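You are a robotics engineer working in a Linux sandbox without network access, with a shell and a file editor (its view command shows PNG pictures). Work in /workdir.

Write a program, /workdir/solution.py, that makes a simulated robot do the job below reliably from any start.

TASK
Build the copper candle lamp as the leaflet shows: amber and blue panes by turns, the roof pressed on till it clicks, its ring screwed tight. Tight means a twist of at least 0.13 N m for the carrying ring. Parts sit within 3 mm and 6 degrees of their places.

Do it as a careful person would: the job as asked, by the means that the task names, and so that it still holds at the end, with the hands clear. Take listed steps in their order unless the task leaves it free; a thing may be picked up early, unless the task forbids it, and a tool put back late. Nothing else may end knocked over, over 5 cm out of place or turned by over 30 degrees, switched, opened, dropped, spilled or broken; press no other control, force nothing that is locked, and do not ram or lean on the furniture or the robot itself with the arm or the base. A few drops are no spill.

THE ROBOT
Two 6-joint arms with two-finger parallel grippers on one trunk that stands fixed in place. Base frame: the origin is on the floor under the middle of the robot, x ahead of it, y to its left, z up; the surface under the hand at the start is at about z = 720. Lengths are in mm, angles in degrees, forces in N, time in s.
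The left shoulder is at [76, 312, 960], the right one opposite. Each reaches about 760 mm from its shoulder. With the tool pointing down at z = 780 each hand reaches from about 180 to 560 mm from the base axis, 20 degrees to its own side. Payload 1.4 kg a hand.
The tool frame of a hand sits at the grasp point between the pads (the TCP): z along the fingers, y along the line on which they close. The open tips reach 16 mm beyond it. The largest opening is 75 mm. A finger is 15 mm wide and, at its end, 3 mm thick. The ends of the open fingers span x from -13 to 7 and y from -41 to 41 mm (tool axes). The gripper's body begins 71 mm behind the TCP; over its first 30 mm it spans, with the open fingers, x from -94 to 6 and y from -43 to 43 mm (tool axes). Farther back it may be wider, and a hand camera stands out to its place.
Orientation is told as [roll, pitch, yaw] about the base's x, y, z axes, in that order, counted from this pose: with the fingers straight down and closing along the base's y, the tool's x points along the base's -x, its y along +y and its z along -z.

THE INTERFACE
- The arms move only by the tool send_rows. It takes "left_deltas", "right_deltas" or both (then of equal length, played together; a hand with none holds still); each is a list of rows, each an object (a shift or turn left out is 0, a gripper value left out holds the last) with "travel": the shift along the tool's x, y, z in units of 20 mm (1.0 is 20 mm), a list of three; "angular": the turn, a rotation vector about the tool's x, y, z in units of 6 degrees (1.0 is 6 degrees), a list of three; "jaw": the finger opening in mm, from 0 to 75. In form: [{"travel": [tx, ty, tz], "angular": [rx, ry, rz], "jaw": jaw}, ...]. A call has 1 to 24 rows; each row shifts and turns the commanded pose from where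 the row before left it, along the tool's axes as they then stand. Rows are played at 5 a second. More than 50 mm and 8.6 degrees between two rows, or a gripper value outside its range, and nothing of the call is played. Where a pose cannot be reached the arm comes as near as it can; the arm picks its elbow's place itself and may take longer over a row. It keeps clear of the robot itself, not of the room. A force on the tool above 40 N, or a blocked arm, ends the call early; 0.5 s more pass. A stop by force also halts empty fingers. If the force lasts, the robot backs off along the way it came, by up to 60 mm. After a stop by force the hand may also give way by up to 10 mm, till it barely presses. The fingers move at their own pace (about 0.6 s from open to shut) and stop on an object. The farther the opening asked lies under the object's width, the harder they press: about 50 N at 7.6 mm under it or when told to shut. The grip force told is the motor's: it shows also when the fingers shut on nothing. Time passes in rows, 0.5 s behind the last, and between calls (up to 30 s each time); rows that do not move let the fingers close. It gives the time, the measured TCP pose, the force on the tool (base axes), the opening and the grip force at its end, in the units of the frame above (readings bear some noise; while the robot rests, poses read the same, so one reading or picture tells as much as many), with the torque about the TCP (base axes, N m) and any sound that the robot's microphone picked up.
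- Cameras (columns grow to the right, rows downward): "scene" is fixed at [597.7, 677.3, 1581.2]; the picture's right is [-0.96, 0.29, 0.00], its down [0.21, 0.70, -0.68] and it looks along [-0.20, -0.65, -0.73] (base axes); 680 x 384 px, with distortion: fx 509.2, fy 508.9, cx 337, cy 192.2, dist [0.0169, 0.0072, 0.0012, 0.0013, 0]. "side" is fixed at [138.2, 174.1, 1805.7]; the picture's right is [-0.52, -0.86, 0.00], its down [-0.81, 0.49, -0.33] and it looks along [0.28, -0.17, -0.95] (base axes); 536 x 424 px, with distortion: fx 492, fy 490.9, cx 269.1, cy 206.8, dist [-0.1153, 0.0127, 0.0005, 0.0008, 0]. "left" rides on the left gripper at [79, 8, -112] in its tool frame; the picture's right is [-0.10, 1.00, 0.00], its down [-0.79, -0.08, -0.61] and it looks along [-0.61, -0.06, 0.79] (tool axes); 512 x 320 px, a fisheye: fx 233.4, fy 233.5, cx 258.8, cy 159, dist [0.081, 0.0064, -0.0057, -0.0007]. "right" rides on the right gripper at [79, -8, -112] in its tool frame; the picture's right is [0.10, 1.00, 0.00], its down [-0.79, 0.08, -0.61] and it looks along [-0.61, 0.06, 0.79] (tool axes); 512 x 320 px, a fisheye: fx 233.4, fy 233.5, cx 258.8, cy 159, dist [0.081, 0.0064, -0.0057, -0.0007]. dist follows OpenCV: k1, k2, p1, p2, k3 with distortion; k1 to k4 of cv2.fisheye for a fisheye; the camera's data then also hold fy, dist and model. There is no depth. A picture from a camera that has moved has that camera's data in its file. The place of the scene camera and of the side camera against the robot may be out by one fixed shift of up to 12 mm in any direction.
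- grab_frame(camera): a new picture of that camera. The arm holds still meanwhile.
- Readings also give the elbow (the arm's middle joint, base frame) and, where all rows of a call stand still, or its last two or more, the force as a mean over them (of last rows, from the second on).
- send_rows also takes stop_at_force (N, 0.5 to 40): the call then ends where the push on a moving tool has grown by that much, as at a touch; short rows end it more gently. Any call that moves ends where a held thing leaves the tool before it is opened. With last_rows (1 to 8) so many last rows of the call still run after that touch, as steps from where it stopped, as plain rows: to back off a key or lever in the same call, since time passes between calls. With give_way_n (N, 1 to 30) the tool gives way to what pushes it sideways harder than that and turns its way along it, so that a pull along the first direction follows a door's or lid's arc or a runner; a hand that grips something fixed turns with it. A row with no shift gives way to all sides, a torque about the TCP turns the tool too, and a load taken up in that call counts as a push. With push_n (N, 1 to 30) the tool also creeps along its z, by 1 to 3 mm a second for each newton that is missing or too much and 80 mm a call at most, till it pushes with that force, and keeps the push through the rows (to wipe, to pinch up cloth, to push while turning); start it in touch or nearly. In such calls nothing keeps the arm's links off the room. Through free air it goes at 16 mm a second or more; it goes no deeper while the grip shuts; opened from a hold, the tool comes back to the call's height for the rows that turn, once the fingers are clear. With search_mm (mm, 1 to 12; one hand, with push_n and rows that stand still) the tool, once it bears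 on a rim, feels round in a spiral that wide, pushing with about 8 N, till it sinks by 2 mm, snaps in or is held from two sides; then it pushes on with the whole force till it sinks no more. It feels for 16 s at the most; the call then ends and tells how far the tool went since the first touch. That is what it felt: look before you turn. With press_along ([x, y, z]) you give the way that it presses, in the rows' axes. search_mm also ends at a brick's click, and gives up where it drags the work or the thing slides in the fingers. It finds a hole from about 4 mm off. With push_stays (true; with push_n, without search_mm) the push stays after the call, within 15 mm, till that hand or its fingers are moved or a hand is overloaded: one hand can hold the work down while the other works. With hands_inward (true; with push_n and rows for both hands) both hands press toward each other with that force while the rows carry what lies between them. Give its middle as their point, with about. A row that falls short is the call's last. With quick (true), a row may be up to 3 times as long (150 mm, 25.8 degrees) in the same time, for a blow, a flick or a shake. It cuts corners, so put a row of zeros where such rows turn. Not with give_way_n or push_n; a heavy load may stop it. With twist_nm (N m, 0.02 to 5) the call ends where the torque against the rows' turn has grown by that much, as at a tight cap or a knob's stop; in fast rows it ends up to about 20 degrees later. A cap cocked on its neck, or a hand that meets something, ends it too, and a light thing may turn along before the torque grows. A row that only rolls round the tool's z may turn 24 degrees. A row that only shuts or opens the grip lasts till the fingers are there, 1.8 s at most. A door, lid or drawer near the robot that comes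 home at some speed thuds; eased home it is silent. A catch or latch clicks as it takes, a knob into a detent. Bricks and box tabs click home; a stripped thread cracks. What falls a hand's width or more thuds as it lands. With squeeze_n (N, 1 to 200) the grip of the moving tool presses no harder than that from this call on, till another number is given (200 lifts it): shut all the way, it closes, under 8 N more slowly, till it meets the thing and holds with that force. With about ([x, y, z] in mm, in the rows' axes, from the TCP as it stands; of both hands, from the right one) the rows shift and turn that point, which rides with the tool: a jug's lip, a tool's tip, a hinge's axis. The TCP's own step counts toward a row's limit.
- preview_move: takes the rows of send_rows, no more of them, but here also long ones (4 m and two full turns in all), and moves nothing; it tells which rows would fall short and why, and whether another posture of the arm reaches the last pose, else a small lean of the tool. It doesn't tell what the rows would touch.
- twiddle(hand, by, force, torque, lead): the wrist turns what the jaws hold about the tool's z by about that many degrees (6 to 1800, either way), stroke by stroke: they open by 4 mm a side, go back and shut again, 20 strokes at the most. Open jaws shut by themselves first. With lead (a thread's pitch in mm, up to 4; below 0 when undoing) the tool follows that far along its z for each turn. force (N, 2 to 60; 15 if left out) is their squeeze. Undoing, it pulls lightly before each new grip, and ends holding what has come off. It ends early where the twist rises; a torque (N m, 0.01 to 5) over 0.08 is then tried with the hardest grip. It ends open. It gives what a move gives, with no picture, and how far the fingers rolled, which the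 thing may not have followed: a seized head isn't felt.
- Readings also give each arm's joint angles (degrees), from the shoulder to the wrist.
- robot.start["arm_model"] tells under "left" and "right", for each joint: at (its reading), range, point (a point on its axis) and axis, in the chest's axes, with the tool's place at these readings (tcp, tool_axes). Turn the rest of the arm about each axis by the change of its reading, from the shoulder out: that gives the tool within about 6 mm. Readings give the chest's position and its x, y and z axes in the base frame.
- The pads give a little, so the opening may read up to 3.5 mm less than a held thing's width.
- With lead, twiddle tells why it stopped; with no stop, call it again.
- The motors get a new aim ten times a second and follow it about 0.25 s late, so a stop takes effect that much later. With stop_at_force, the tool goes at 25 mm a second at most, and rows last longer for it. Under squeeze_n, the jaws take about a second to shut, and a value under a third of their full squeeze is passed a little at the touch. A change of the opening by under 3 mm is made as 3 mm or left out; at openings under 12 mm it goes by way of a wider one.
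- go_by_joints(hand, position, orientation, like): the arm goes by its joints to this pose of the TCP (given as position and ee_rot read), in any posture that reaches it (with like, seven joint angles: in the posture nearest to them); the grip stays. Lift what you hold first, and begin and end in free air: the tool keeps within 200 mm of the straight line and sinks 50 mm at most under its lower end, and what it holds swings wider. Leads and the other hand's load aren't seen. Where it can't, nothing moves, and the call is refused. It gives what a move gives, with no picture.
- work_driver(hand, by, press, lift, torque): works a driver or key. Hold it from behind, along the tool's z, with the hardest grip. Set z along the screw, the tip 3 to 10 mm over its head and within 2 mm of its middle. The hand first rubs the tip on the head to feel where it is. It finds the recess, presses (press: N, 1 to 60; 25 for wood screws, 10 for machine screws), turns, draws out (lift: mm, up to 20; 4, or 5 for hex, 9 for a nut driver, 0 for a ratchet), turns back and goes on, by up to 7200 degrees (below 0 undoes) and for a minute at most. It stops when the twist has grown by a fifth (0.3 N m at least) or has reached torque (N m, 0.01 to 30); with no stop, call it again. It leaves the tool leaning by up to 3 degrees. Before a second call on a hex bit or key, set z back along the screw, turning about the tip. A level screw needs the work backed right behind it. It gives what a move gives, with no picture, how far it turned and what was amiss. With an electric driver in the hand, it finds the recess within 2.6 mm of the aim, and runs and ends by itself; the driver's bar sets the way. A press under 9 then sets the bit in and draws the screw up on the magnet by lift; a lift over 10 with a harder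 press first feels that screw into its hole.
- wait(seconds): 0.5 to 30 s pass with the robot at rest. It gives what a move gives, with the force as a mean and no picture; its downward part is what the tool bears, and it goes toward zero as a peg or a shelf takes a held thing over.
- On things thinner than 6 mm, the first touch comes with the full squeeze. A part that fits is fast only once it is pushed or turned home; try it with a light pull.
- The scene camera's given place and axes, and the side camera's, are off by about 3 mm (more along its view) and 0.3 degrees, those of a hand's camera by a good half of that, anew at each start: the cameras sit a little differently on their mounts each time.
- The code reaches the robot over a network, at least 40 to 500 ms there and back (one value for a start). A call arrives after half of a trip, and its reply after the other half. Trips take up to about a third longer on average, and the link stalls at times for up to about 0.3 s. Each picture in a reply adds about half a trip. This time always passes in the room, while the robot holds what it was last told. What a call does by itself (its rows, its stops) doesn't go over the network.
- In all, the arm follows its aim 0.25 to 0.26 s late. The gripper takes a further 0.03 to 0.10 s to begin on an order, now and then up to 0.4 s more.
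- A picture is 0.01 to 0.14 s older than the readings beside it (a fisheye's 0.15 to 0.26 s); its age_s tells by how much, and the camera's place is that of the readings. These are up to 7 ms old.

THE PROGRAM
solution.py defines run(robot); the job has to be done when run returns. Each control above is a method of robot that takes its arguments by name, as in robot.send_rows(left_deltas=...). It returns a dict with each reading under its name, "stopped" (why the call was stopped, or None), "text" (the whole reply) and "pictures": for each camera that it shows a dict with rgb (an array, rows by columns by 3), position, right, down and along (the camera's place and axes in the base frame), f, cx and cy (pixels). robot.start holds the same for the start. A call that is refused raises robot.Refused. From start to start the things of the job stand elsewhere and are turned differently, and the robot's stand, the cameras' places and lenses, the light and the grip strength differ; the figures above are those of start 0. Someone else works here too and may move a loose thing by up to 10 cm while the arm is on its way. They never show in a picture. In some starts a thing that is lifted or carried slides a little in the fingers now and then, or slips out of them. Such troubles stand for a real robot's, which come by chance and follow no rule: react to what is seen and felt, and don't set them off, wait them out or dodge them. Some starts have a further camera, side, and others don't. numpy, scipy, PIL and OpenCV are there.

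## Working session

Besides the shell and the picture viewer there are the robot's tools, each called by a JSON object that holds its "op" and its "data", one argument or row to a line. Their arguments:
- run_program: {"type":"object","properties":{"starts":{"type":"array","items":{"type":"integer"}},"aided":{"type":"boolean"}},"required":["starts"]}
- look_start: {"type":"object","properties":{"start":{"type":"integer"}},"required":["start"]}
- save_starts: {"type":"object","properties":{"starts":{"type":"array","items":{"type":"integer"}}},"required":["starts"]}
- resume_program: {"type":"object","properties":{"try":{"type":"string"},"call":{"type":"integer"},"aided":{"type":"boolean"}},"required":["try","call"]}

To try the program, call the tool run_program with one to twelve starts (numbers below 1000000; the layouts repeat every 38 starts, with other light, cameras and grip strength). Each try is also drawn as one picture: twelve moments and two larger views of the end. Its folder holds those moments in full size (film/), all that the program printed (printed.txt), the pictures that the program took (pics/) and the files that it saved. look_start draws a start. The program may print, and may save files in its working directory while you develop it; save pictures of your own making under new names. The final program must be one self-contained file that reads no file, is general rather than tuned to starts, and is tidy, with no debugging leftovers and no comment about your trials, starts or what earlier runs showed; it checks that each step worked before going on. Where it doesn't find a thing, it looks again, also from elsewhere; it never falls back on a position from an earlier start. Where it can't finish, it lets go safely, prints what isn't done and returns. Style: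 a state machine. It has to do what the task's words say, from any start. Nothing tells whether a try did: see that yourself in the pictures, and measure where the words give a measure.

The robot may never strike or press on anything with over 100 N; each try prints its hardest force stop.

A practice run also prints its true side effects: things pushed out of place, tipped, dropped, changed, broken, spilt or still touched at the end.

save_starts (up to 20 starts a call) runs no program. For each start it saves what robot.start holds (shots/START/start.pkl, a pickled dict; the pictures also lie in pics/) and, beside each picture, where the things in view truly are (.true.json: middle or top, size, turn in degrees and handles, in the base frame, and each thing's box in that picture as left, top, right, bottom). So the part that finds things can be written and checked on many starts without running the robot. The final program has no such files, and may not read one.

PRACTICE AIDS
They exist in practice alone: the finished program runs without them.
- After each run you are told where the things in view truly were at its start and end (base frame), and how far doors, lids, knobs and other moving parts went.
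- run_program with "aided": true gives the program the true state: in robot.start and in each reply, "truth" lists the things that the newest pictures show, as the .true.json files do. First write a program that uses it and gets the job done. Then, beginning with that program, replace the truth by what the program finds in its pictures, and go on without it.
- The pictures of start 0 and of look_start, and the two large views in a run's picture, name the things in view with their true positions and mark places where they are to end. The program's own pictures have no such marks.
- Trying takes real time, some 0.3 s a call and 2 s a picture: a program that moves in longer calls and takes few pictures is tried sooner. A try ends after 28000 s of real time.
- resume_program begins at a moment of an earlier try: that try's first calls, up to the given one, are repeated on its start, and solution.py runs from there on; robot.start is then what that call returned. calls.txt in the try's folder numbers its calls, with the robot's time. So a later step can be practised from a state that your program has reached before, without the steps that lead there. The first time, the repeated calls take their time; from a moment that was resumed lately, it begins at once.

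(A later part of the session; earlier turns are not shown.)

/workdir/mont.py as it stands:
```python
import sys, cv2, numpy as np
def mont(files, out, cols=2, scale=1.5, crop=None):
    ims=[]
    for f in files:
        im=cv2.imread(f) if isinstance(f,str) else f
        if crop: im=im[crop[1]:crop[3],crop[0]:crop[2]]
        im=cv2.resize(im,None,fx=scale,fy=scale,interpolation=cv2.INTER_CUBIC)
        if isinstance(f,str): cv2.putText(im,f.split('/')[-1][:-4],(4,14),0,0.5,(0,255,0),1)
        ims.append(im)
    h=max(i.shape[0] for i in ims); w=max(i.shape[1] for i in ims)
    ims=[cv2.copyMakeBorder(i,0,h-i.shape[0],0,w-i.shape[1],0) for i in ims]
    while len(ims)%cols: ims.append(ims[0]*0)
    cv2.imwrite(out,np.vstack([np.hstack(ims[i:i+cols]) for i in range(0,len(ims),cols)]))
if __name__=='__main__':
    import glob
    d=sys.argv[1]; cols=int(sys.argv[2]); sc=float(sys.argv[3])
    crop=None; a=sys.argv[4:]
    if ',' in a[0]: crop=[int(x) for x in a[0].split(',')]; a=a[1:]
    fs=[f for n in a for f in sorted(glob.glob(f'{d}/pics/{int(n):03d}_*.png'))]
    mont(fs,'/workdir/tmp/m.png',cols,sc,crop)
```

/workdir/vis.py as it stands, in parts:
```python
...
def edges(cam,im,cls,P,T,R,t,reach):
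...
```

```bash
mkdir -p /workdir/src; cd /workdir/src; cat > a_geometry.py <<'E'
"""Builds the copper candle lamp: frame, holder, candle, panes, roof, carrying ring.

The parts are found and measured by fitting their outlines to the hand cameras' pictures.
Every look at the frame also refines the arms' calibration.  Lengths are in mm, angles in
degrees; poses are 4 x 4 matrices in the base frame unless their name says otherwise.
"""
import itertools

import cv2
import numpy as np
from scipy.spatial.transform import Rotation

TABLE = 720.0
UP = np.array([0.0, 0.0, 1.0])


class Trouble(Exception):
    """A step did not go as it should."""


# ---------------------------------------------------------------- geometry

def pose(rotation=None, at=(0, 0, 0)):
    matrix = np.eye(4)
    if rotation is not None:
        matrix[:3, :3] = rotation
    matrix[:3, 3] = at
    return matrix


def shift(x=0.0, y=0.0, z=0.0):
    return pose(at=(x, y, z))


def turn(x=0.0, y=0.0, z=0.0):
    return pose(cv2.Rodrigues(np.radians([float(x), float(y), float(z)]))[0])


def inverse(matrix):
    return pose(matrix[:3, :3].T, -matrix[:3, :3].T @ matrix[:3, 3])


def apply(matrix, points):
    return np.asarray(points, float) @ matrix[:3, :3].T + matrix[:3, 3]


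def turn_vector(matrix):
    return Rotation.from_matrix(matrix[:3, :3]).as_rotvec(degrees=True)


def turn_about(point, vector):
    return shift(*point) @ turn(*vector) @ shift(*-np.asarray(point, float))


def gap(a, b):
    """Distance and angle between two poses."""
    cosine = (np.sum(a[:3, :3] * b[:3, :3]) - 1) / 2
    return np.linalg.norm(a[:3, 3] - b[:3, 3]), np.degrees(np.arccos(np.clip(cosine, -1, 1)))


def between(a, b, share):
    rotation = a @ turn(*turn_vector(inverse(a) @ b) * share)
    return pose(rotation[:3, :3], a[:3, 3] + share * (b[:3, 3] - a[:3, 3]))


def bearing(vector):
    return np.degrees(np.arctan2(vector[1], vector[0]))


def tilt(matrix):
    return np.degrees(np.arccos(np.clip(matrix[2, 2], -1, 1)))


def wrap(angle, period=360.0):
    return (angle + period / 2) % period - period / 2


def unit(vector):
    return vector / (np.linalg.norm(vector, axis=-1, keepdims=True) + 1e-9)


def ramp(value, zero, one):
    return np.clip((value - zero) / (one - zero), 0, 1)


def tool_pose(at, yaw, lean):
    """Fingers down, then leant so that they point toward the bearing yaw."""
    return shift(*at) @ turn(z=yaw) @ turn(y=180 - lean)


# ---------------------------------------------------------------- arm kinematics

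SHOULDER = {"left": np.array([60.0, 300.0, 960.0]), "right": np.array([60.0, -300.0, 960.0])}
SHOULDER_OFFSET, UPPER_ARM, FOREARM, FOREARM_BEND, WRIST_LINK = 20.0, 264.0, 252.25, 13.76, 74.0
WRIST_IN_TOOL = np.array([-44.0, 0.0, -166.3])
JOINT_LOW = np.array([-148.0, -88.0, 24.0, -88.0, -88.0, -118.0])
JOINT_HIGH = np.array([148.0, 118.0, 175.0, 88.0, 88.0, 118.0])


def arm_chain(side, joints):
    """Shoulder, elbow and both wrist points, and the tool's pose."""
    heading, upper, elbow, pitch, sideways, roll = np.radians(joints)
    out = np.array([np.cos(heading), np.sin(heading), 0.0])
    across = np.array([-out[1], out[0], 0.0])
    slope = upper + elbow + pitch
    angles = np.array([np.pi / 2, upper, upper + elbow - np.radians(FOREARM_BEND), slope])
    ways = np.outer(np.sin(angles), out) + np.outer(np.cos(angles), UP)
    lengths = np.array([[SHOULDER_OFFSET], [UPPER_ARM], [FOREARM], [WRIST_LINK]])
    points = SHOULDER[side] + np.cumsum(lengths * ways, axis=0)
    z = np.cos(sideways) * ways[3] + np.sin(sideways) * across
    x0 = np.cos(slope) * out - np.sin(slope) * UP
    y0 = np.cos(sideways) * across - np.sin(sideways) * ways[3]
    axes = np.array([np.cos(roll) * x0 + np.sin(roll) * y0, np.cos(roll) * y0 - np.sin(roll) * x0, z]).T
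    return points, pose(axes, points[3] - axes @ WRIST_IN_TOOL)


def forward(side, joints):
    return arm_chain(side, joints)[1]


def solve_joints(side, tool):
    """Joint angles for a tool pose; a pose out of reach gives a straight elbow."""
    wrist = apply(tool, WRIST_IN_TOOL) - SHOULDER[side]
    heading = np.arctan2(wrist[1], wrist[0])
    out = np.array([np.cos(heading), np.sin(heading), 0.0])
    across = np.array([-out[1], out[0], 0.0])
    x, z = tool[:3, 0], tool[:3, 2]
    slope = np.arctan2(z @ out, z[2]) % (2 * np.pi)
    sideways = np.arcsin(np.clip(z @ across, -1, 1))
    far = wrist @ out - SHOULDER_OFFSET - WRIST_LINK * np.sin(slope)
    high = wrist[2] - WRIST_LINK * np.cos(slope)
    span = np.hypot(far, high)
    cosine = (UPPER_ARM ** 2 + span ** 2 - FOREARM ** 2) / (2 * UPPER_ARM * span)
    upper = np.arctan2(far, high) - np.arccos(np.clip(cosine, -1, 1))
    fore = np.arctan2(far - UPPER_ARM * np.sin(upper), high - UPPER_ARM * np.cos(upper))
    elbow = fore - upper + np.radians(FOREARM_BEND)
    x0 = np.cos(slope) * out - np.sin(slope) * UP
    y0 = np.cos(sideways) * across - np.sin(sideways) * (np.sin(slope) * out + np.cos(slope) * UP)
    return np.degrees([heading, upper, elbow, slope - upper - elbow, sideways, np.arctan2(x @ y0, x @ x0)])


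def joint_margin(joints):
    return min((joints - JOINT_LOW).min(), (JOINT_HIGH - joints).min())


def sag(joints):
    """How far the wrist joints yield under the hand's own weight."""
    slope, sideways = np.radians([joints[1:4].sum(), joints[4]])
    return np.array([0, 0, 0, 1.1 * np.sin(slope), -1.0 * np.sin(sideways), 0])


def read_pose(reply, side):
    axes = Rotation.from_euler("xyz", reply[side + "_ee_rot"], degrees=True).as_matrix()
    return pose(axes @ np.diag([-1.0, 1.0, -1.0]), reply[side + "_position"])


def picture_pose(picture):
    u, _, vt = np.linalg.svd(np.array([picture["right"], picture["down"], picture["along"]]).T)
    return pose(u @ vt, picture["position"])


class Calibration:
    """Kalman filter over each arm's joint offsets and camera mount, and the frame's place."""

    ARM_SPREAD = [1.0, 1.3, 1.3, 2.8, 0.7, 2.6, 0.2, 0.2, 0.2, 1.2, 1.2, 1.2]
    ARM_NOISE = [0.2, 0.2, 0.2, 0.6, 0.6, 0.6]
    FIRST = {"left": 0, "right": 12}
    PLACE = slice(24, 27)

    def __init__(self, start):
        self.state = np.zeros(27)
        self.covariance = np.diag(np.square(self.ARM_SPREAD * 2 + [100.0] * 3))
        self.given_mount = {side: inverse(read_pose(start, side)) @ picture_pose(start["pictures"][side])
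                            for side in SHOULDER}

    def errors(self, side, state=None):
        return (self.state if state is None else state)[self.FIRST[side]:][:12]

    def tool(self, side, joints, state=None):
        return forward(side, joints + self.errors(side, state)[:6] + sag(joints))

    def joints_for(self, side, tool):
        joints = solve_joints(side, tool) - self.errors(side)[:6]
        return joints - sag(joints)

    def mount(self, side, state=None):
        errors = self.errors(side, state)
        return shift(*errors[9:]) @ self.given_mount[side] @ turn(*errors[6:9])

    def frame(self, state=None):
        x, y, yaw = (self.state if state is None else state)[self.PLACE]
        return shift(x, y, TABLE) @ turn(z=yaw)

    def loosen_frame(self, spread, new_pose=None):
        self.covariance[self.PLACE, self.PLACE] += np.eye(3) * spread ** 2
        if new_pose is not None:
            self.state[self.PLACE] = new_pose[0, 3], new_pose[1, 3], bearing(new_pose[:3, 0])

    def learn(self, view, sighting):
        """Takes in a free fit of the frame; tells whether it agreed with what is known."""
        seen = inverse(view.camera) @ sighting.pose
        seen = seen @ turn(z=60 * round((self.state[26] - bearing(sighting.pose[:3, 0])) / 60))
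        middle = FRAME.centre

        def misfit(state):
            placed = self.tool(view.side, view.joints, state) @ self.mount(view.side, state) @ seen
            frame = self.frame(state)
            return np.r_[turn_vector(placed @ inverse(frame)), apply(placed, middle) - apply(frame, middle)]

        lever = np.eye(6)
        lever[3:, :3] = np.cross(np.eye(3), apply(sighting.pose, middle) - view.tool[:3, 3]).T * np.pi / 180
        noise = sighting.covariance + lever @ np.diag(np.square(self.ARM_NOISE)) @ lever.T
        state = self.state
        for _ in range(2):
            residual = misfit(state)
            slope = np.array([misfit(state + step) - residual for step in np.eye(27) * 1e-3]).T * 1e3
            surprise = residual + slope @ (self.state - state)
            weight = np.linalg.inv(slope @ self.covariance @ slope.T + noise)
            gain = self.covariance @ slope.T @ weight
            state = self.state - gain @ surprise
        if surprise @ weight @ surprise > 40:
            return False
        self.state = state
        self.covariance -= gain @ slope @ self.covariance
        return True


E
cat > b_shapes.py <<'E'
# ---------------------------------------------------------------- colours

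def hue_saturation_value(image):
    return cv2.split(cv2.cvtColor(np.ascontiguousarray(image, np.float32), cv2.COLOR_RGB2HSV))


def copper(image):
    hue, saturation, value = hue_saturation_value(image)
    hue = wrap(hue)
    return ramp(hue, -8, 2) * ramp(hue, 29, 23) * ramp(saturation, 0.2, 0.4) * ramp(value, 0.05, 0.12)


def brass(image):
    hue, saturation, value = hue_saturation_value(image)
    return ramp(hue, 26, 34) * ramp(hue, 62, 54) * ramp(saturation, 0.3, 0.55) * ramp(value, 0.05, 0.12)


def wax(image):
    hue, saturation, value = hue_saturation_value(image)
    return (ramp(hue, 22, 32) * ramp(hue, 75, 62) * ramp(saturation, 0.03, 0.12) * ramp(saturation, 0.45, 0.3)
            * ramp(value, 0.5, 0.7))


def amber(image):
    return ramp(image[..., 1] - image[..., 2], -0.6, 0.6) * 2 - 1


def blue(image):
    return -amber(image)


def gripper_black(image):
    _, saturation, value = hue_saturation_value(image)
    return ramp(value, 0.62, 0.45) * np.maximum(ramp(saturation, 0.4, 0.3), ramp(value, 0.12, 0.05))


# ---------------------------------------------------------------- shapes of the parts

def disc(radius, z, corners=24):
    angles = np.arange(corners) * 2 * np.pi / corners
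    return np.c_[radius * np.cos(angles), radius * np.sin(angles), np.full(corners, z)]


def lathed(*profile):
    return np.vstack([disc(radius, z) for radius, z in profile])


def hexagonal(*profile):
    return np.vstack([disc(apothem / np.cos(np.pi / 6), z, 6) for apothem, z in profile])


def lattice(xs, ys, zs):
    return np.array(list(itertools.product(xs, ys, zs)), float)


def cylinder(radius, low, high, x=0.0, y=0.0):
    return [x, y, (low + high) / 2, 0, 0, (high - low) / 2, radius]


def block(xs, ys, zs):
    return [*np.mean([xs, ys, zs], axis=1), *np.ptp([xs, ys, zs], axis=1) / 2, 0]


def solid_distances(local, solids):
    """Signed distances of points (solid, point, xyz) to boxes with rounded upright edges."""
    beyond = np.abs(local - solids[:, None, :3]) - solids[:, None, 3:6]
    x, y, z = beyond[..., 0], beyond[..., 1], beyond[..., 2]
    flat = np.hypot(np.maximum(x, 0), np.maximum(y, 0)) + np.minimum(np.maximum(x, y), 0) - solids[:, None, 6]
    return np.hypot(np.maximum(flat, 0), np.maximum(z, 0)) + np.minimum(np.maximum(flat, z), 0)


class Shape:
    """A part as convex pieces (for its outline) and as solids (for keeping clear of it).

    rests are the ways in which it can lie on the table, each with its period in yaw.
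    core are points inside it; halo are points in the free air beside it.
    """

    def __init__(self, colour, pieces, solids, rests, core, halo):
        self.colour, self.pieces, self.solids, self.rests = colour, pieces, np.array(solids, float), rests
        self.core, self.halo = np.vstack(core), np.vstack(halo)
        corners = np.vstack(pieces)
        self.centre = (corners.min(0) + corners.max(0)) / 2
        self.height = corners[:, 2].max()
        self.hull = corners[np.unique(np.round(corners / 6), axis=0, return_index=True)[1]]


POST_RADIUS, POST_TOP, SLOT_APOTHEM, FLOOR_HEIGHT = 60.4, 119.7, 53.6, 20.0
HOLDER_HEIGHT, CANDLE_HEIGHT, EAVE_HEIGHT, KNOB_TOP, STUD_TOP = 46.0, 56.0, 8.0, 81.0, 91.0
EYE_CENTRE, EYE_RADIUS, EYE_WIRE, COLLAR_HEIGHT = 31.0, 16.7, 2.8, 12.0
PANE_WIDTH, PANE_HEIGHT, RACK_FLOOR, RACK_TOP = 53.0, 98.0, 8.0, 24.0
STANDING = np.eye(4)


def frame_shape():
    section = [(66.5, 0), (61.2, 9.2), (54.2, 5.2), (54.2, -5.2), (61.2, -9.2)]
    post = np.array([(x, y, z) for x, y in section for z in (5, POST_TOP)])
    pieces = [hexagonal((68, 0), (68, 3.8), (58.5, 16)), hexagonal((55.7, 1), (55.7, 32))]
    pieces += [apply(turn(z=60 * k), post) for k in range(6)]
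    solids = [cylinder(76, 0, 12), cylinder(65, 0, 32)]
    solids += [cylinder(9, 0, POST_TOP, x, y) for x, y, _ in disc(POST_RADIUS, 0, 6)]
    core = [disc(POST_RADIUS, z, 6) for z in (48, 72, 96, 112)] + [disc(60, 8, 12), disc(25, 16, 6)]
    halo = [disc(92, 0, 18)] + [apply(turn(z=30), disc(64, z, 6)) for z in (96, 112)]
    return Shape(copper, pieces, solids, [(STANDING, 60)], core, halo)


def roof_shape():
    eave = EAVE_HEIGHT
    pieces = [hexagonal((69, eave), (46.6, eave + 15.5)),
              hexagonal((46.6, eave), (46.6, eave + 24.2), (34.6, eave + 39.8), (7.7, eave + 56.9)),
              lathed((13, 50), (13, KNOB_TOP))]
    solids = [cylinder(78, 0, 14), cylinder(62, 0, 24), cylinder(50, 0, 40), cylinder(34, 0, 54),
              cylinder(13, 0, KNOB_TOP), cylinder(3, 0, STUD_TOP)]
    core = [disc(70, eave, 6), disc(58, 16, 12), disc(40, 32, 6), disc(20, 48, 6), disc(4, 72, 3)]
    halo = [apply(turn(z=30), disc(79, eave, 6)), disc(90, eave, 18)]
    return Shape(copper, pieces, solids, [(STANDING, 60)], core, halo)


def holder_shape():
    pieces = [lathed((19, 0), (19, 7), (6.5, 13)), lathed((6.5, 7), (6.5, 25)), lathed((15, 23.5), (15, HOLDER_HEIGHT))]
    lying = shift(z=19) @ turn(y=96)
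    core = [disc(13, 4, 6), disc(10, 28, 4), disc(11, 40, 6)]
    return Shape(brass, pieces, [cylinder(19, 0, 12), cylinder(15, 0, HOLDER_HEIGHT)], [(STANDING, 1), (lying, 360)],
                 core, [disc(30, 0, 10), disc(26, 44, 10), disc(1, 60, 2)])


def candle_shape():
    lying = shift(z=11) @ turn(y=90)
    core = [disc(5, z, 4) for z in (8, 20, 32, 48)]
    halo = [disc(20, z, 8) for z in (0, 28, 56)] + [disc(1, 76, 2)]
    return Shape(wax, [lathed((11, 0), (11, CANDLE_HEIGHT))], [cylinder(11, 0, 61)], [(STANDING, 1), (lying, 180)],
                 core, halo)


def ring_shape():
    def circle(radius, corners):
        return apply(shift(z=EYE_CENTRE) @ turn(x=90), disc(radius, 0, corners))

    wire = apply(shift(x=EYE_RADIUS) @ turn(x=90), disc(EYE_WIRE, 0, 10))
    link = np.vstack([wire, apply(turn(z=20), wire)])
    pieces = [lathed((11, 0), (11, COLLAR_HEIGHT))]
    pieces += [apply(shift(z=EYE_CENTRE) @ turn(x=90) @ turn(z=20 * k), link) for k in range(18)]
    solids = [cylinder(11, 0, COLLAR_HEIGHT), block((-19, 19), (-3, 3), (COLLAR_HEIGHT, 50))]
    lying = shift(z=13.2) @ turn(x=102)
    core = [circle(EYE_RADIUS, 12), disc(6, 3, 4), disc(6, 9, 4)]
    halo = [circle(5, 6), circle(27, 12)[:7], lattice((-19, 19), (0,), (0, 6)), lattice((-6, 6), (0,), (-10,))]
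    return Shape(brass, pieces, solids, [(lying, 360), (STANDING, 180)], core, halo)


def pane_shape(colour):
    half = PANE_WIDTH / 2
    sheet = lattice((-1.5, 1.5), (-half, half), (0, PANE_HEIGHT))
    lying = shift(z=1.5) @ turn(y=90)
    core = [lattice((0,), (-21, 0, 21), (24, 48, 72, 90))]
    halo = [lattice((0,), (-33, 33), (24, 48, 72, 90)), lattice((0,), (-21, 0, 21), (106,))]
    shape = Shape(colour, [sheet], [block((-1.5, 1.5), (-half, half), (0, PANE_HEIGHT))],
                  [(shift(z=RACK_FLOOR), 180), (lying, 180)], core, halo)
    shape.hull = lattice((0,), np.linspace(-half, half, 5), np.linspace(0, PANE_HEIGHT, 6))
    return shape


FRAME, ROOF, HOLDER, CANDLE, RING = frame_shape(), roof_shape(), holder_shape(), candle_shape(), ring_shape()
PANE = {"amber": pane_shape(amber), "blue": pane_shape(blue)}
RACK_SLOTS = {"blue": [shift(50 * row, 43 * column, RACK_FLOOR) for row, column in ((-1, 1), (0, -1), (1, 1))],
              "amber": [shift(50 * row, 43 * column, RACK_FLOOR) for row, column in ((-1, -1), (0, 1), (1, -1))]}


def rack_shape():
    """The rack is recognised by the three blue panes in it."""
    pane, slots = PANE["blue"], RACK_SLOTS["blue"]
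    sheet = lattice((-1.5, 1.5), (-PANE_WIDTH / 2, PANE_WIDTH / 2), (RACK_TOP - RACK_FLOOR, PANE_HEIGHT))
    return Shape(blue, [apply(slot, sheet) for slot in slots], [block((-70, 70), (-85, 85), (0, RACK_TOP))],
                 [(STANDING, 360)], [apply(slot, pane.core) for slot in slots], [apply(slot, pane.halo) for slot in slots])


RACK = rack_shape()


E
cat > c_vision.py <<'E'
# ---------------------------------------------------------------- seeing

EDGE_BIAS = 0.3
ON_TABLE = (0.4, 0.4, 15, 15, 15, 1.2)
FREE = (8, 8, 8, 30, 30, 30)


def sample(image, pixels, border=cv2.BORDER_REPLICATE):
    pixels = pixels.astype(np.float32)
    return cv2.remap(image, pixels[..., 0], pixels[..., 1], cv2.INTER_LINEAR, borderMode=border)


class View:
    """A hand camera's picture, scaled so that the grey table is 1 in each colour."""

    def __init__(self, side, picture, calibration):
        self.side, self.calibration = side, calibration
        self.focal = np.array([picture["f"], picture["fy"]])
        self.middle = np.array([picture["cx"], picture["cy"]])
        self.distortion = picture["dist"]
        self.joints = solve_joints(side, picture_pose(picture) @ inverse(calibration.given_mount[side]))
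        image = picture["rgb"].astype(np.float32)
        colours = image[::4, ::4].reshape(-1, 3)
        top = colours.max(1)
        grey = colours[(top > 90) & (top < 245) & (np.ptp(colours, axis=1) < 0.25 * top)]
        self.image = image / (np.median(grey, axis=0) if len(grey) > 200 else np.float32(150))
        self.unhidden = 1 - cv2.dilate(cv2.medianBlur(gripper_black(self.image), 5), np.ones((3, 3)))

    @property
    def tool(self):
        return self.calibration.tool(self.side, self.joints)

    @property
    def camera(self):
        return self.tool @ self.calibration.mount(self.side)

    def pixels(self, local):
        """Where points given in the camera's own frame show in the picture."""
        radius = np.hypot(local[..., 0], local[..., 1]) + 1e-9
        angle = np.minimum(np.arctan2(radius, local[..., 2]), 1.4)
        bent = angle * (1 + angle ** 2 * np.polyval(self.distortion[::-1], angle ** 2))
        return local[..., :2] * (bent / radius)[..., None] * self.focal + self.middle

    def shown(self, pixels):
        """How far pixels lie in the picture and clear of the gripper."""
        return sample(self.unhidden, pixels.reshape(-1, 1, 2), cv2.BORDER_CONSTANT)[:, 0]


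def silhouette(pieces, step=2.5, focal=466.0):
    """Points on the outline of convex pieces (camera frame), and the outline's direction there."""
    axis = unit(np.vstack(pieces).mean(0))
    right = unit(np.cross([0, 1, 0], axis))
    facing = np.array([right, np.cross(axis, right), axis]).T

    def flatten(points):
        local = points @ facing
        return np.clip(focal * local[:, :2] / np.maximum(local[:, 2:], 5), -1200, 1200)

    flats = [flatten(piece) for piece in pieces]
    corner = np.vstack(flats).min(0) - 8
    mask = np.zeros((np.vstack(flats).max(0) + 9 - corner).astype(int)[::-1], np.uint8)
    starts, ends = [], []
    for piece, flat in zip(pieces, flats):
        order = cv2.convexHull(flat.astype(np.float32), returnPoints=False)[:, 0]
        cv2.fillConvexPoly(mask, np.round((flat[order] - corner) * 16).astype(np.int32), 1, shift=4)
        starts.append(piece[order])
        ends.append(piece[np.roll(order, -1)])
    starts, ends = np.vstack(starts), np.vstack(ends)
    sides = flatten(ends) - flatten(starts)
    run = np.r_[0, np.cumsum(np.linalg.norm(sides, axis=1))]
    marks = np.arange(step, run[-1], 2 * step)
    side = np.searchsorted(run, marks) - 1
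    share = ((marks - run[side]) / np.diff(run)[side])[:, None]
    points = starts[side] + share * (ends - starts)[side]
    outward = unit(sides[side])[:, ::-1] * [1, -1]
    outer = np.ones(len(points), bool)
    for away in (2, 5):
        column, row = np.round(flatten(points) + away * outward - corner).astype(int).T
        outer &= mask[row, column] == 0
    return points[outer], unit(ends - starts)[side][outer]


def nearest_edges(view, colour, pixels, normals, reach):
    """Offsets along the normals to where the colour ends, and how distinct those edges are."""
    offsets = np.arange(-reach - 2.5, reach + 2.6, 0.5)
    line = pixels[:, None] + offsets[:, None] * normals[:, None]
    along = (normals[:, ::-1] * [1, -1])[:, None]
    profile = (2 * sample(view.image, line) + sample(view.image, line + along) + sample(view.image, line - along)) / 4
    share = colour(profile)
    slope = np.linalg.norm(profile[:, 6:-4] - profile[:, 4:-6], axis=2)
    offsets = offsets[5:-5]
    score = slope * np.clip(share[:, 1:-9] - share[:, 10:], 0, 1) * (1 - gripper_black(profile[:, 10:]))
    score *= np.exp(-0.5 * (offsets / (0.9 * reach)) ** 2)
    rows, peak = np.arange(len(pixels))[:, None], score.argmax(1)
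    for _ in range(3):
        peak = np.clip(peak, 1, len(offsets) - 2)
        before, at, after = slope[rows, peak[:, None] + [-1, 0, 1]].T
        summit = offsets[peak] + 0.5 * np.clip(0.5 * (before - after) / np.minimum(before - 2 * at + after, -1e-6), -1, 1)
        peak = peak + np.argmax([before, at, after], axis=0) - 1
    return summit + EDGE_BIAS, ramp(score.max(1), 0.01, 0.04)


class Sighting:
    """A shape's pose, fitted to its outline in one view, starting from a guess.

    spread tells how sure the guess is: turns about and shifts along the base's axes.
    match is the share of the visible outline that lies on an edge; shown, the share that is visible.
    """

    def __init__(self, view, shape, guess, spread, reaches=(6, 4, 3, 2, 2)):
        self.view, self.shape, self.pose = view, shape, guess
        self.match = self.shown = 0.0
        prior = np.diag(np.array(spread, float) ** -2)
        self.covariance = np.linalg.inv(prior)
        camera, centre, change = view.camera, apply(guess, shape.centre), np.zeros(6)
        for reach in reaches:
            local = inverse(camera) @ self.pose
            points, ways = silhouette([apply(local, piece) for piece in shape.pieces])
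            if len(points) < 8:
                return
            pixels = view.pixels(points)
            flow = np.stack([view.pixels(points + step) - pixels for step in np.eye(3) * 0.01], axis=2) * 100
            normals = unit(np.einsum("nij,nj->ni", flow, ways))[:, ::-1] * [1, -1]
            offsets, distinct = nearest_edges(view, shape.colour, pixels, normals, reach)
            shown = view.shown(pixels + 3 * normals) * view.shown(pixels - normals)
            push = np.einsum("ni,nij->nj", normals, flow) @ camera[:3, :3].T
            slope = np.c_[np.cross(apply(camera, points) - centre - change[3:], push) * np.pi / 180, push]
            step = np.zeros(6)
            for scale in np.maximum(0.5, reach / np.array([2, 4, 6, 8])):
                weight = distinct * shown / (1 + ((offsets - slope @ step) / scale) ** 2) ** 2 / max(scale, 0.7) ** 2
                information = slope.T @ (slope * weight[:, None]) + prior
                step = np.linalg.solve(information, slope.T @ (weight * offsets) - prior @ change)
            change += step
            self.pose = shift(*change[3:]) @ turn_about(centre, change[:3]) @ guess
        self.covariance = np.linalg.inv(information)
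        self.pixels, self.on_edge = pixels, distinct * shown * (np.abs(offsets - slope @ step) < 1)
        self.shown = shown.mean()
        self.match = self.on_edge.sum() / (shown.sum() + 5)


def propose(views, shape, rests, low, high, step, count, allowed=None):
    """The resting poses between two corners of the table that best fill a shape with its colour."""
    pad, layer_height = int(130 / step), 6.0
    xs, ys = (np.arange(a - pad * step, b + pad * step, step) for a, b in zip(low, high))
    floor = np.stack(np.meshgrid(xs, ys, [TABLE], indexing="ij"), axis=-1)[:, :, 0]
    maps = [(view, inverse(view.camera), np.dstack([np.maximum(shape.colour(view.image), 0) * view.unhidden, view.unhidden]))
            for view in views]
    layers = {}

    def filled(points):
        total = 0
        for i, j, k in np.round(points / [step, step, layer_height]).astype(int):
            if k not in layers:
                sums = sum(sample(image, view.pixels(apply(to_camera, floor + UP * k * layer_height)), cv2.BORDER_CONSTANT)
                           for view, to_camera, image in maps)
                layers[k] = (sums[..., 0] + 0.05) / (sums[..., 1] + 0.2)
            total = total + layers[k][pad + i:len(xs) - pad + i, pad + j:len(ys) - pad + j]
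        return total / len(points)

    poses = [shift(*-apply(turn(z=yaw) @ rest, shape.centre)[:2]) @ turn(z=yaw) @ rest
             for rest, period in rests for yaw in range(0, period, 10)]
    scores = np.array([filled(apply(each, shape.core)) - filled(apply(each, shape.halo)) for each in poses])
    spots = floor[pad:-pad, pad:-pad]
    best, which = scores.max(0), scores.argmax(0)
    if allowed:
        best[~allowed(spots.reshape(-1, 3)).reshape(best.shape)] = 0
    found = []
    while len(found) < count and best.max() > 0.08:
        cell = np.unravel_index(best.argmax(), best.shape)
        found.append((best[cell], shift(*spots[cell]) @ poses[which[cell]]))
        best[np.linalg.norm(spots - spots[cell], axis=2) < 20] = 0
    return found


E
cat > ../build.sh <<'E'
#!/bin/bash
cd /workdir; cat src/[a-z]_*.py > lamp.py
E
chmod +x ../build.sh; ../build.sh; cd ..; cat > dbg.py <<'E'
"""development helpers"""
import pickle, glob, json, numpy as np, cv2, lamp as L
from lamp import *
from mont import mont
np.set_printoptions(precision=2,suppress=True,linewidth=170)
def raw(view): return np.clip(view.image*150,0,255).astype(np.uint8)[...,::-1].copy()
def draw(s,scale=3,pad=15,text=''):
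    u=s.pixels; im=raw(s.view); H,W=im.shape[:2]
    x0,y0=np.clip(u.min(0)-pad,0,[W-20,H-20]).astype(int); x1,y1=np.clip(u.max(0)+pad,[x0+20,y0+20],[W,H]).astype(int)
    if scale>20: scale=scale/max(x1-x0,y1-y0)
    im=cv2.resize(im[y0:y1,x0:x1],None,fx=scale,fy=scale,interpolation=cv2.INTER_CUBIC)
    for p,w in zip(u,s.on_edge):
        q=((p-[x0,y0]+.5)*scale-.5).round().astype(int); cv2.circle(im,tuple(map(int,q)),1 if scale>2.5 else 0,(0,255,0) if w>.3 else (255,0,255),-1)
    cv2.putText(im,'%s %.2f/%.2f'%(text,s.match,s.shown),(2,12),0,.42,(0,255,255),1)
    return im
def xyz(T): return '[%.1f %.1f %.1f yaw %.1f tilt %.1f]'%(*T[:3,3],bearing(T[:3,0]),tilt(T))
E
cat > t7.py <<'E'
from dbg import *
import time
for s in (0,10,25):
  st=pickle.load(open(f'shots/{s}/start.pkl','rb')); cal=Calibration(st); first=True; V=[]
  log=pickle.load(open(f'runs/006_start{s}/log.pkl','rb'))
  for i,l in enumerate(log):
    if i%22>9: continue
    v=View(l['cam'],l['pic'],cal); t0=time.time(); V.append(v)
    tr=[t for t in l['truth'] if t['name']=='copper frame'][0]
    c=propose([v],FRAME,FRAME.rests,(230,-250),(650,250),6,3)
    t1=time.time()
    S=max((Sighting(v,FRAME,p,FREE,(10,7,5,3,2,2)) for sc,p in c),key=lambda s:s.match*s.shown)
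    if first: cal.loosen_frame(0,S.pose); first=False
    ok=cal.learn(v,S) if S.match>.5 else None
    if s==10: print(s,v.side,np.array([x for x,_ in c]),'%.2f %.2f'%(S.match,S.shown),ok,xyz(S.pose),'err',cal.state[24:]-[*tr['centre'][:2],0],tr['yaw']%60,'%.2f %.2f'%(t1-t0,time.time()-t1))
  print(cal.state[:24].reshape(2,12), np.sqrt(np.diag(cal.covariance))[:12])
E
python3 t7.py
```

```text
[[ 1.37  0.96 -0.15  2.71  0.35 -3.15  0.    0.21  0.02 -1.53  1.54  0.  ]
 [ 1.07  0.04  0.03  0.   -0.82 -0.55 -0.01  0.03 -0.11 -0.28  1.7   1.34]] [0.13 0.21 0.32 0.21 0.11 0.28 0.09 0.13 0.16 0.41 0.54 0.79]
10 right [0.63 0.47 0.47] 0.92 0.90 True [404.6 -3.9 723.7 yaw -10.1 tilt 1.9] err [ -7.89  -0.99 -11.01] 47.0 0.01 0.04
10 right [0.72 0.42 0.42] 0.91 0.85 True [399.8 -12.9 721.0 yaw 48.9 tilt 0.1] err [ -9.54  -0.44 -12.28] 47.0 0.01 0.04
10 right [0.69 0.5  0.42] 0.91 0.88 True [397.3 -13.8 720.3 yaw 47.7 tilt 0.3] err [ -8.04   0.22 -12.79] 47.0 0.01 0.04
10 right [0.59 0.57 0.44] 0.91 0.75 True [397.5 -14.0 718.4 yaw 47.2 tilt 0.7] err [ -7.27   0.72 -13.31] 47.0 0.01 0.04
10 right [0.72 0.49 0.47] 0.94 0.89 True [397.6 -12.1 719.4 yaw -13.2 tilt 0.3] err [ -7.11   1.5  -13.02] 47.0 0.01 0.04
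10 right [0.63 0.5  0.44] 0.96 0.94 True [398.4 -11.2 720.7 yaw 47.1 tilt 0.4] err [ -6.96   1.24 -13.13] 47.0 0.01 0.04
10 right [0.69 0.55 0.53] 0.97 0.93 True [399.4 -11.0 720.0 yaw -12.9 tilt 0.5] err [ -7.01   1.22 -12.95] 47.0 0.01 0.04
10 right [0.68 0.59 0.47] 0.90 0.93 True [398.7 -10.5 720.0 yaw 47.2 tilt 0.3] err [ -7.49   1.22 -12.78] 47.0 0.01 0.04
10 right [0.65 0.51 0.47] 0.95 0.94 True [398.6 -12.9 720.0 yaw 47.1 tilt 0.2] err [ -7.48   1.26 -12.72] 47.0 0.01 0.04
10 right [0.61 0.46 0.38] 0.96 0.87 True [397.7 -12.7 720.0 yaw 47.3 tilt 0.2] err [ -7.32   1.29 -12.69] 47.0 0.01 0.04
10 left [0.62 0.55 0.47] 0.95 0.90 True [402.5 2.6 722.7 yaw 44.9 tilt 3.1] err [  2.88 -10.3  -14.71] 47.0 0.01 0.04
10 left [0.59 0.46 0.37] 0.96 0.89 True [405.1 -23.9 717.0 yaw 45.2 tilt 0.1] err [  4.78 -12.78 -14.98] 47.0 0.01 0.05
10 left [0.63 0.58 0.46] 0.96 0.92 True [412.8 -28.9 720.8 yaw 44.8 tilt 0.7] err [  5.26 -13.45 -15.04] 47.0 0.01 0.04
10 left [0.68 0.56 0.51] 0.96 0.94 True [410.5 -27.2 719.5 yaw 44.9 tilt 0.2] err [  5.4  -13.64 -15.06] 47.0 0.01 0.04
10 left [0.74 0.45 0.43] 0.94 0.87 True [409.9 -28.9 718.9 yaw 45.1 tilt 0.2] err [  5.13 -13.61 -14.87] 47.0 0.01 0.04
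10 left [0.57 0.56 0.42] 0.82 0.90 True [411.3 -27.0 719.7 yaw 45.4 tilt 0.4] err [  5.09 -13.65 -14.82] 47.0 0.01 0.04
10 left [0.56 0.47 0.41] 0.88 0.88 True [412.5 -26.5 717.9 yaw 45.1 tilt 0.2] err [  5.11 -13.6  -14.86] 47.0 0.01 0.04
10 left [0.58 0.49 0.4 ] 0.90 0.94 True [411.2 -27.5 719.5 yaw 45.1 tilt 0.1] err [  5.15 -13.65 -14.86] 47.0 0.01 0.04
10 left [0.6  0.48 0.48] 0.95 0.84 True [409.9 -28.2 720.2 yaw -14.9 tilt 0.3] err [  5.16 -13.72 -14.84] 47.0 0.01 0.04
10 left [0.68 0.5  0.41] 0.93 0.93 True [411.4 -27.3 720.1 yaw 45.5 tilt 0.2] err [  5.14 -13.73 -14.82] 47.0 0.01 0.05
[[-1.67  0.83 -1.15 -2.25  0.21 -2.07  0.12  0.09  0.1  -2.47 -0.72  0.66]
 [-2.5   0.6  -0.43  1.91 -0.57  2.36  0.07  0.01 -0.02  0.24  0.66  0.21]] [0.13 0.19 0.27 0.19 0.1  0.27 0.09 0.13 0.16 0.4  0.52 0.68]
[[-0.47 -0.16  0.25 -2.78  0.24 -2.32 -0.16  0.02 -0.04 -0.54  0.55  2.56]
 [-1.29  0.24 -0.05 -0.97  0.6   2.08 -0.04  0.12  0.09 -1.76  0.33 -0.96]] [0.12 0.22 0.38 0.24 0.1  0.28 0.09 0.13 0.16 0.39 0.52 0.85]
```

```bash
cd /workdir; cat > t8.py <<'E'
from dbg import *
from scipy.optimize import least_squares
import os
if not os.path.exists('tmp/cal2.pkl'):
  D={}
  for s in (0,10,25):
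    st=pickle.load(open(f'shots/{s}/start.pkl','rb')); cal=Calibration(st); prev=None
    for i,l in enumerate(pickle.load(open(f'runs/006_start{s}/log.pkl','rb'))):
      v=View(l['cam'],l['pic'],cal); tr=[t for t in l['truth'] if t['name']=='copper frame'][0]
      c=propose([v],FRAME,FRAME.rests,(230,-250),(650,250),6,3)
      S=max((Sighting(v,FRAME,p,FREE,(10,7,5,3,2,2)) for sc,p in c),key=lambda s:s.match*s.shown)
      S=Sighting(v,FRAME,S.pose,FREE,(2,2,2))
      P=S.pose@turn(z=60*round((tr['yaw']-bearing(S.pose[:3,0]))/60))
      d=np.sign(v.joints-prev) if i%22 else np.zeros(6); prev=v.joints
      if S.match>.7: D.setdefault((s,v.side),[]).append(dict(q=v.joints,seen=inverse(v.camera)@P,cov=S.covariance,F=shift(*tr['centre'][:2],720)@turn(z=tr['yaw']),M=cal.given_mount[v.side],d=d))
  pickle.dump(D,open('tmp/cal2.pkl','wb'))
D=pickle.load(open('tmp/cal2.pkl','rb'))
print('fit sd',np.mean([np.sqrt(np.diag(x['cov'])) for d in D.values() for x in d],0))
def model(mode,x,v):
    q=x['q']; r=np.radians(q); af=r[1]+r[2]-np.radians(13.76); psi=r[1:4].sum(); dq=v[:6]+sag(q); e=v[15:]
    if mode=='sag': dq=dq+[0,e[0]*np.sin(r[1])+e[1]*np.sin(af),e[2]*np.sin(af),e[3]*np.sin(psi),e[4]*np.sin(r[4]),e[5]*np.sin(psi)*np.sin(r[5])]
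    if mode=='gain': dq=dq+e*(q-[0,30,80,60,0,0])/57
    if mode=='lash': dq=dq+e*x['d']
    if mode=='grav':
        pts,T=arm_chain('left',q); com=apply(T,[-30,0,-90]); out=np.array([np.cos(r[0]),np.sin(r[0]),0]); z=T[:3,2]
        tq=np.cross(com-pts[3],-UP); ac=np.array([-out[1],out[0],0]); x0=np.cos(psi)*out-np.sin(psi)*UP
        t5=np.cross(com-pts[2],-UP)@ac; t6=tq@x0; t7=tq@z
        dq=v[:6]+[0,0,0,e[0]*t5/100+e[1]*np.tanh(t5/10),e[2]*t6/100+e[3]*np.tanh(t6/10),e[4]*t7/100+e[5]*np.tanh(t7/4)]
    return dq
for mode in ('off','sag','gain','lash','grav'):
  print(mode)
  for k,d in D.items():
    def res(v,full=False):
        out=[]
        for x in d:
            P=forward(k[1],x['q']+model(mode,x,v))@shift(*v[9:12])@x['M']@turn(*v[6:9])@x['seen']; F=shift(v[13],v[14])@x['F']@turn(z=v[12])
            out.append(np.r_[turn_vector(P@inverse(F)),apply(P,FRAME.centre)-apply(F,FRAME.centre)])
        out=np.array(out)
        return out if full else np.r_[(out/[.2,.2,.2,.7,.7,.7]).ravel(),v/np.r_[[4]*6,[.2]*3,[1.5]*3,.3,.3,.3,[2]*6]]
    r=least_squares(res,np.zeros(21),loss='soft_l1'); o=res(r.x,True)
    print(' ',k,'rms',o.std(0),'off',r.x[:6].round(1),r.x[9:12].round(1),r.x[15:].round(2) if mode!='off' else '')
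E
python3 t8.py
```

```text
fit sd [0.19 0.19 0.17 0.2  0.2  0.4 ]
off
  (0, 'right') rms [0.16 0.21 0.26 0.66 1.23 0.86] off [ 0.3  0.1 -0.3  0.2 -0.8 -0.8] [-0.5  2.2  2.5] 
  (0, 'left') rms [0.38 0.19 0.23 1.3  1.87 1.39] off [ 1.   1.6 -1.3  3.1  0.3 -3. ] [-2.7  1.9  0. ] 
  (10, 'right') rms [0.13 0.22 0.16 0.63 1.19 0.67] off [-0.4  0.7 -1.   2.1 -0.7  2.6] [-0.3 -0.3  1.7] 
  (10, 'left') rms [0.18 0.12 0.18 0.56 0.82 1.22] off [ 0.   0.3 -0.7 -2.2  0.2 -2.4] [-1.8 -0.4  2.3] 
  (25, 'right') rms [0.22 0.15 0.2  0.82 0.86 1.2 ] off [-0.2 -0.5  0.7 -1.   0.5  2.3] [-0.8  0.5  0.5] 
  (25, 'left') rms [0.17 0.19 0.21 0.87 1.1  1.26] off [-0.1 -0.9  1.  -2.8  0.2 -2.6] [-0.4  0.3  4.3] 
sag
  (0, 'right') rms [0.17 0.2  0.26 0.75 1.01 0.78] off [ 0.3 -0.4 -1.1 -0.  -0.8 -0.7] [-0.6  2.   1.5] [ 0.12  0.43  1.04  0.23  0.47 -0.39]
  (0, 'left') rms [0.4  0.23 0.23 1.22 1.88 1.2 ] off [ 1.2  2.1 -1.8  3.3  0.2 -2.7] [-2.4  1.8 -0.3] [-0.41  0.39 -0.42  0.69  0.68  0.06]
  (10, 'right') rms [0.13 0.19 0.15 0.64 1.19 0.57] off [-0.6  1.2 -2.1  2.1 -0.6  2.4] [-0.1 -0.2  0.8] [-0.54  0.38  0.54  0.18  0.55 -0.15]
  (10, 'left') rms [0.23 0.22 0.18 0.7  0.85 0.88] off [-0.5 -1.1  0.4 -2.9  0.3 -2.6] [-1.9  0.1  2. ] [ 1.26 -0.62  0.98  0.05 -0.32  0.11]
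  (25, 'right') rms [0.24 0.19 0.18 0.82 0.8  0.93] off [-0.2 -0.8  0.5 -1.2  0.5  2.4] [-0.8  0.5  1.3] [ 0.89 -0.62  0.8   0.48 -0.2  -0.22]
  (25, 'left') rms [0.27 0.29 0.21 0.91 0.97 0.99] off [-0.6 -1.6  1.9 -3.6  0.2 -2.8] [-0.4  0.2  3.7] [ 1.51 -1.48  1.39 -0.17 -0.44  0.25]
gain
  (0, 'right') rms [0.16 0.2  0.26 0.71 0.87 0.81] off [ 0.5  0.2  0.  -0.2 -0.8 -0.7] [-0.5  2.1  0.4] [-0.47 -0.34 -0.45 -0.4   0.29 -0.08]
  (0, 'left') rms [0.39 0.23 0.28 1.16 1.45 1.24] off [ 0.3  2.6 -2.1  3.1  0.2 -3. ] [-2.   1.8 -2.8] [-1.16 -0.71 -0.27 -0.25  0.4  -0.05]
  (10, 'right') rms [0.13 0.19 0.18 0.54 0.97 0.54] off [-0.   1.4 -1.3  1.8 -0.6  2.4] [-0.1 -0.2 -1.1] [-0.82 -0.89 -0.34 -0.16  0.31 -0.02]
  (10, 'left') rms [0.29 0.26 0.19 0.73 0.83 0.81] off [-0.3 -2.1  3.3 -3.7  0.2 -2.7] [-1.8  0.1  0.8] [ 0.91  0.55 -0.97 -0.59  0.23  0.05]
  (25, 'right') rms [0.24 0.2  0.19 0.67 0.8  0.94] off [-0.  -1.   1.5 -1.5  0.5  2.4] [-0.9  0.6  0.1] [-0.18 -0.49 -1.11 -0.95 -0.22 -0.06]
  (25, 'left') rms [0.26 0.28 0.21 0.85 0.86 1.04] off [-0.5 -2.5  4.  -4.2  0.2 -2.8] [-0.6 -0.2  2. ] [ 0.13 -0.03 -1.29 -0.73 -0.21 -0.02]
lash
  (0, 'right') rms [0.15 0.2  0.22 0.68 0.96 0.87] off [ 0.3  0.2 -0.3  0.3 -0.8 -0.8] [-0.6  2.   2.2] [-0.1   0.01  0.01 -0.04 -0.02 -0.09]
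  (0, 'left') rms [0.41 0.17 0.24 1.06 1.34 1.25] off [ 1.1  1.8 -1.6  3.3  0.3 -3. ] [-2.3  1.8  0.6] [-0.13 -0.08 -0.06 -0.12 -0.07 -0.07]
  (10, 'right') rms [0.13 0.22 0.12 0.49 1.   0.7 ] off [-0.6  1.1 -1.4  2.2 -0.7  2.6] [-0.5 -0.3  1.3] [-0.12 -0.05  0.02 -0.04  0.    0.01]
  (10, 'left') rms [0.17 0.12 0.16 0.51 0.62 1.24] off [-0.   0.4 -0.7 -2.3  0.2 -2.5] [-1.7 -0.4  1.9] [-0.09  0.   -0.02  0.   -0.04 -0.05]
  (25, 'right') rms [0.19 0.18 0.18 0.61 0.6  1.14] off [-0.3 -0.5  0.7 -1.   0.6  2.3] [-0.8  0.3  0.8] [-0.08 -0.01 -0.09 -0.1  -0.1  -0.05]
  (25, 'left') rms [0.21 0.2  0.14 0.81 0.7  1.15] off [-0.  -0.7  1.  -3.1  0.2 -2.7] [-0.5  0.2  2.5] [-0.14  0.02 -0.03 -0.01 -0.05 -0.1 ]
grav
  (0, 'right') rms [0.16 0.2  0.26 0.72 1.1  0.77] off [ 0.3  0.2 -0.1  0.1 -0.8 -0.8] [-0.5  2.1  1.2] [ 0.4   0.07 -0.12 -0.15 -0.05  0.08]
  (0, 'left') rms [0.39 0.19 0.22 1.23 1.81 1.34] off [ 1.1  1.8 -1.6  3.1  0.2 -2.7] [-2.3  1.9 -0.2] [ 0.96  0.15 -0.98  0.04  0.26 -0.11]
  (10, 'right') rms [0.13 0.19 0.16 0.65 1.05 0.74] off [-0.5  1.  -1.4  2.2 -0.7  2.6] [-0.  -0.3  1.5] [ 0.42  0.21 -1.48  0.14  0.12 -0.08]
  (10, 'left') rms [0.18 0.14 0.2  0.55 0.79 0.89] off [ 0.   0.5 -0.3 -2.7  0.2 -2.4] [-1.8 -0.1 -0.8] [-0.23  0.2  -0.78  0.09  0.13 -0.06]
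  (25, 'right') rms [0.24 0.15 0.2  0.76 0.85 1.19] off [-0.2 -0.4  0.7 -1.1  0.5  2.3] [-0.6  0.4 -0.1] [ 0.25  0.2  -1.95  0.16  0.07  0.01]
  (25, 'left') rms [0.19 0.2  0.21 0.86 1.09 1.2 ] off [-0.1 -0.8  1.5 -3.2  0.2 -2.6] [-0.3  0.4  1.5] [ 0.11  0.02 -0.95  0.01  0.   -0.02]
```

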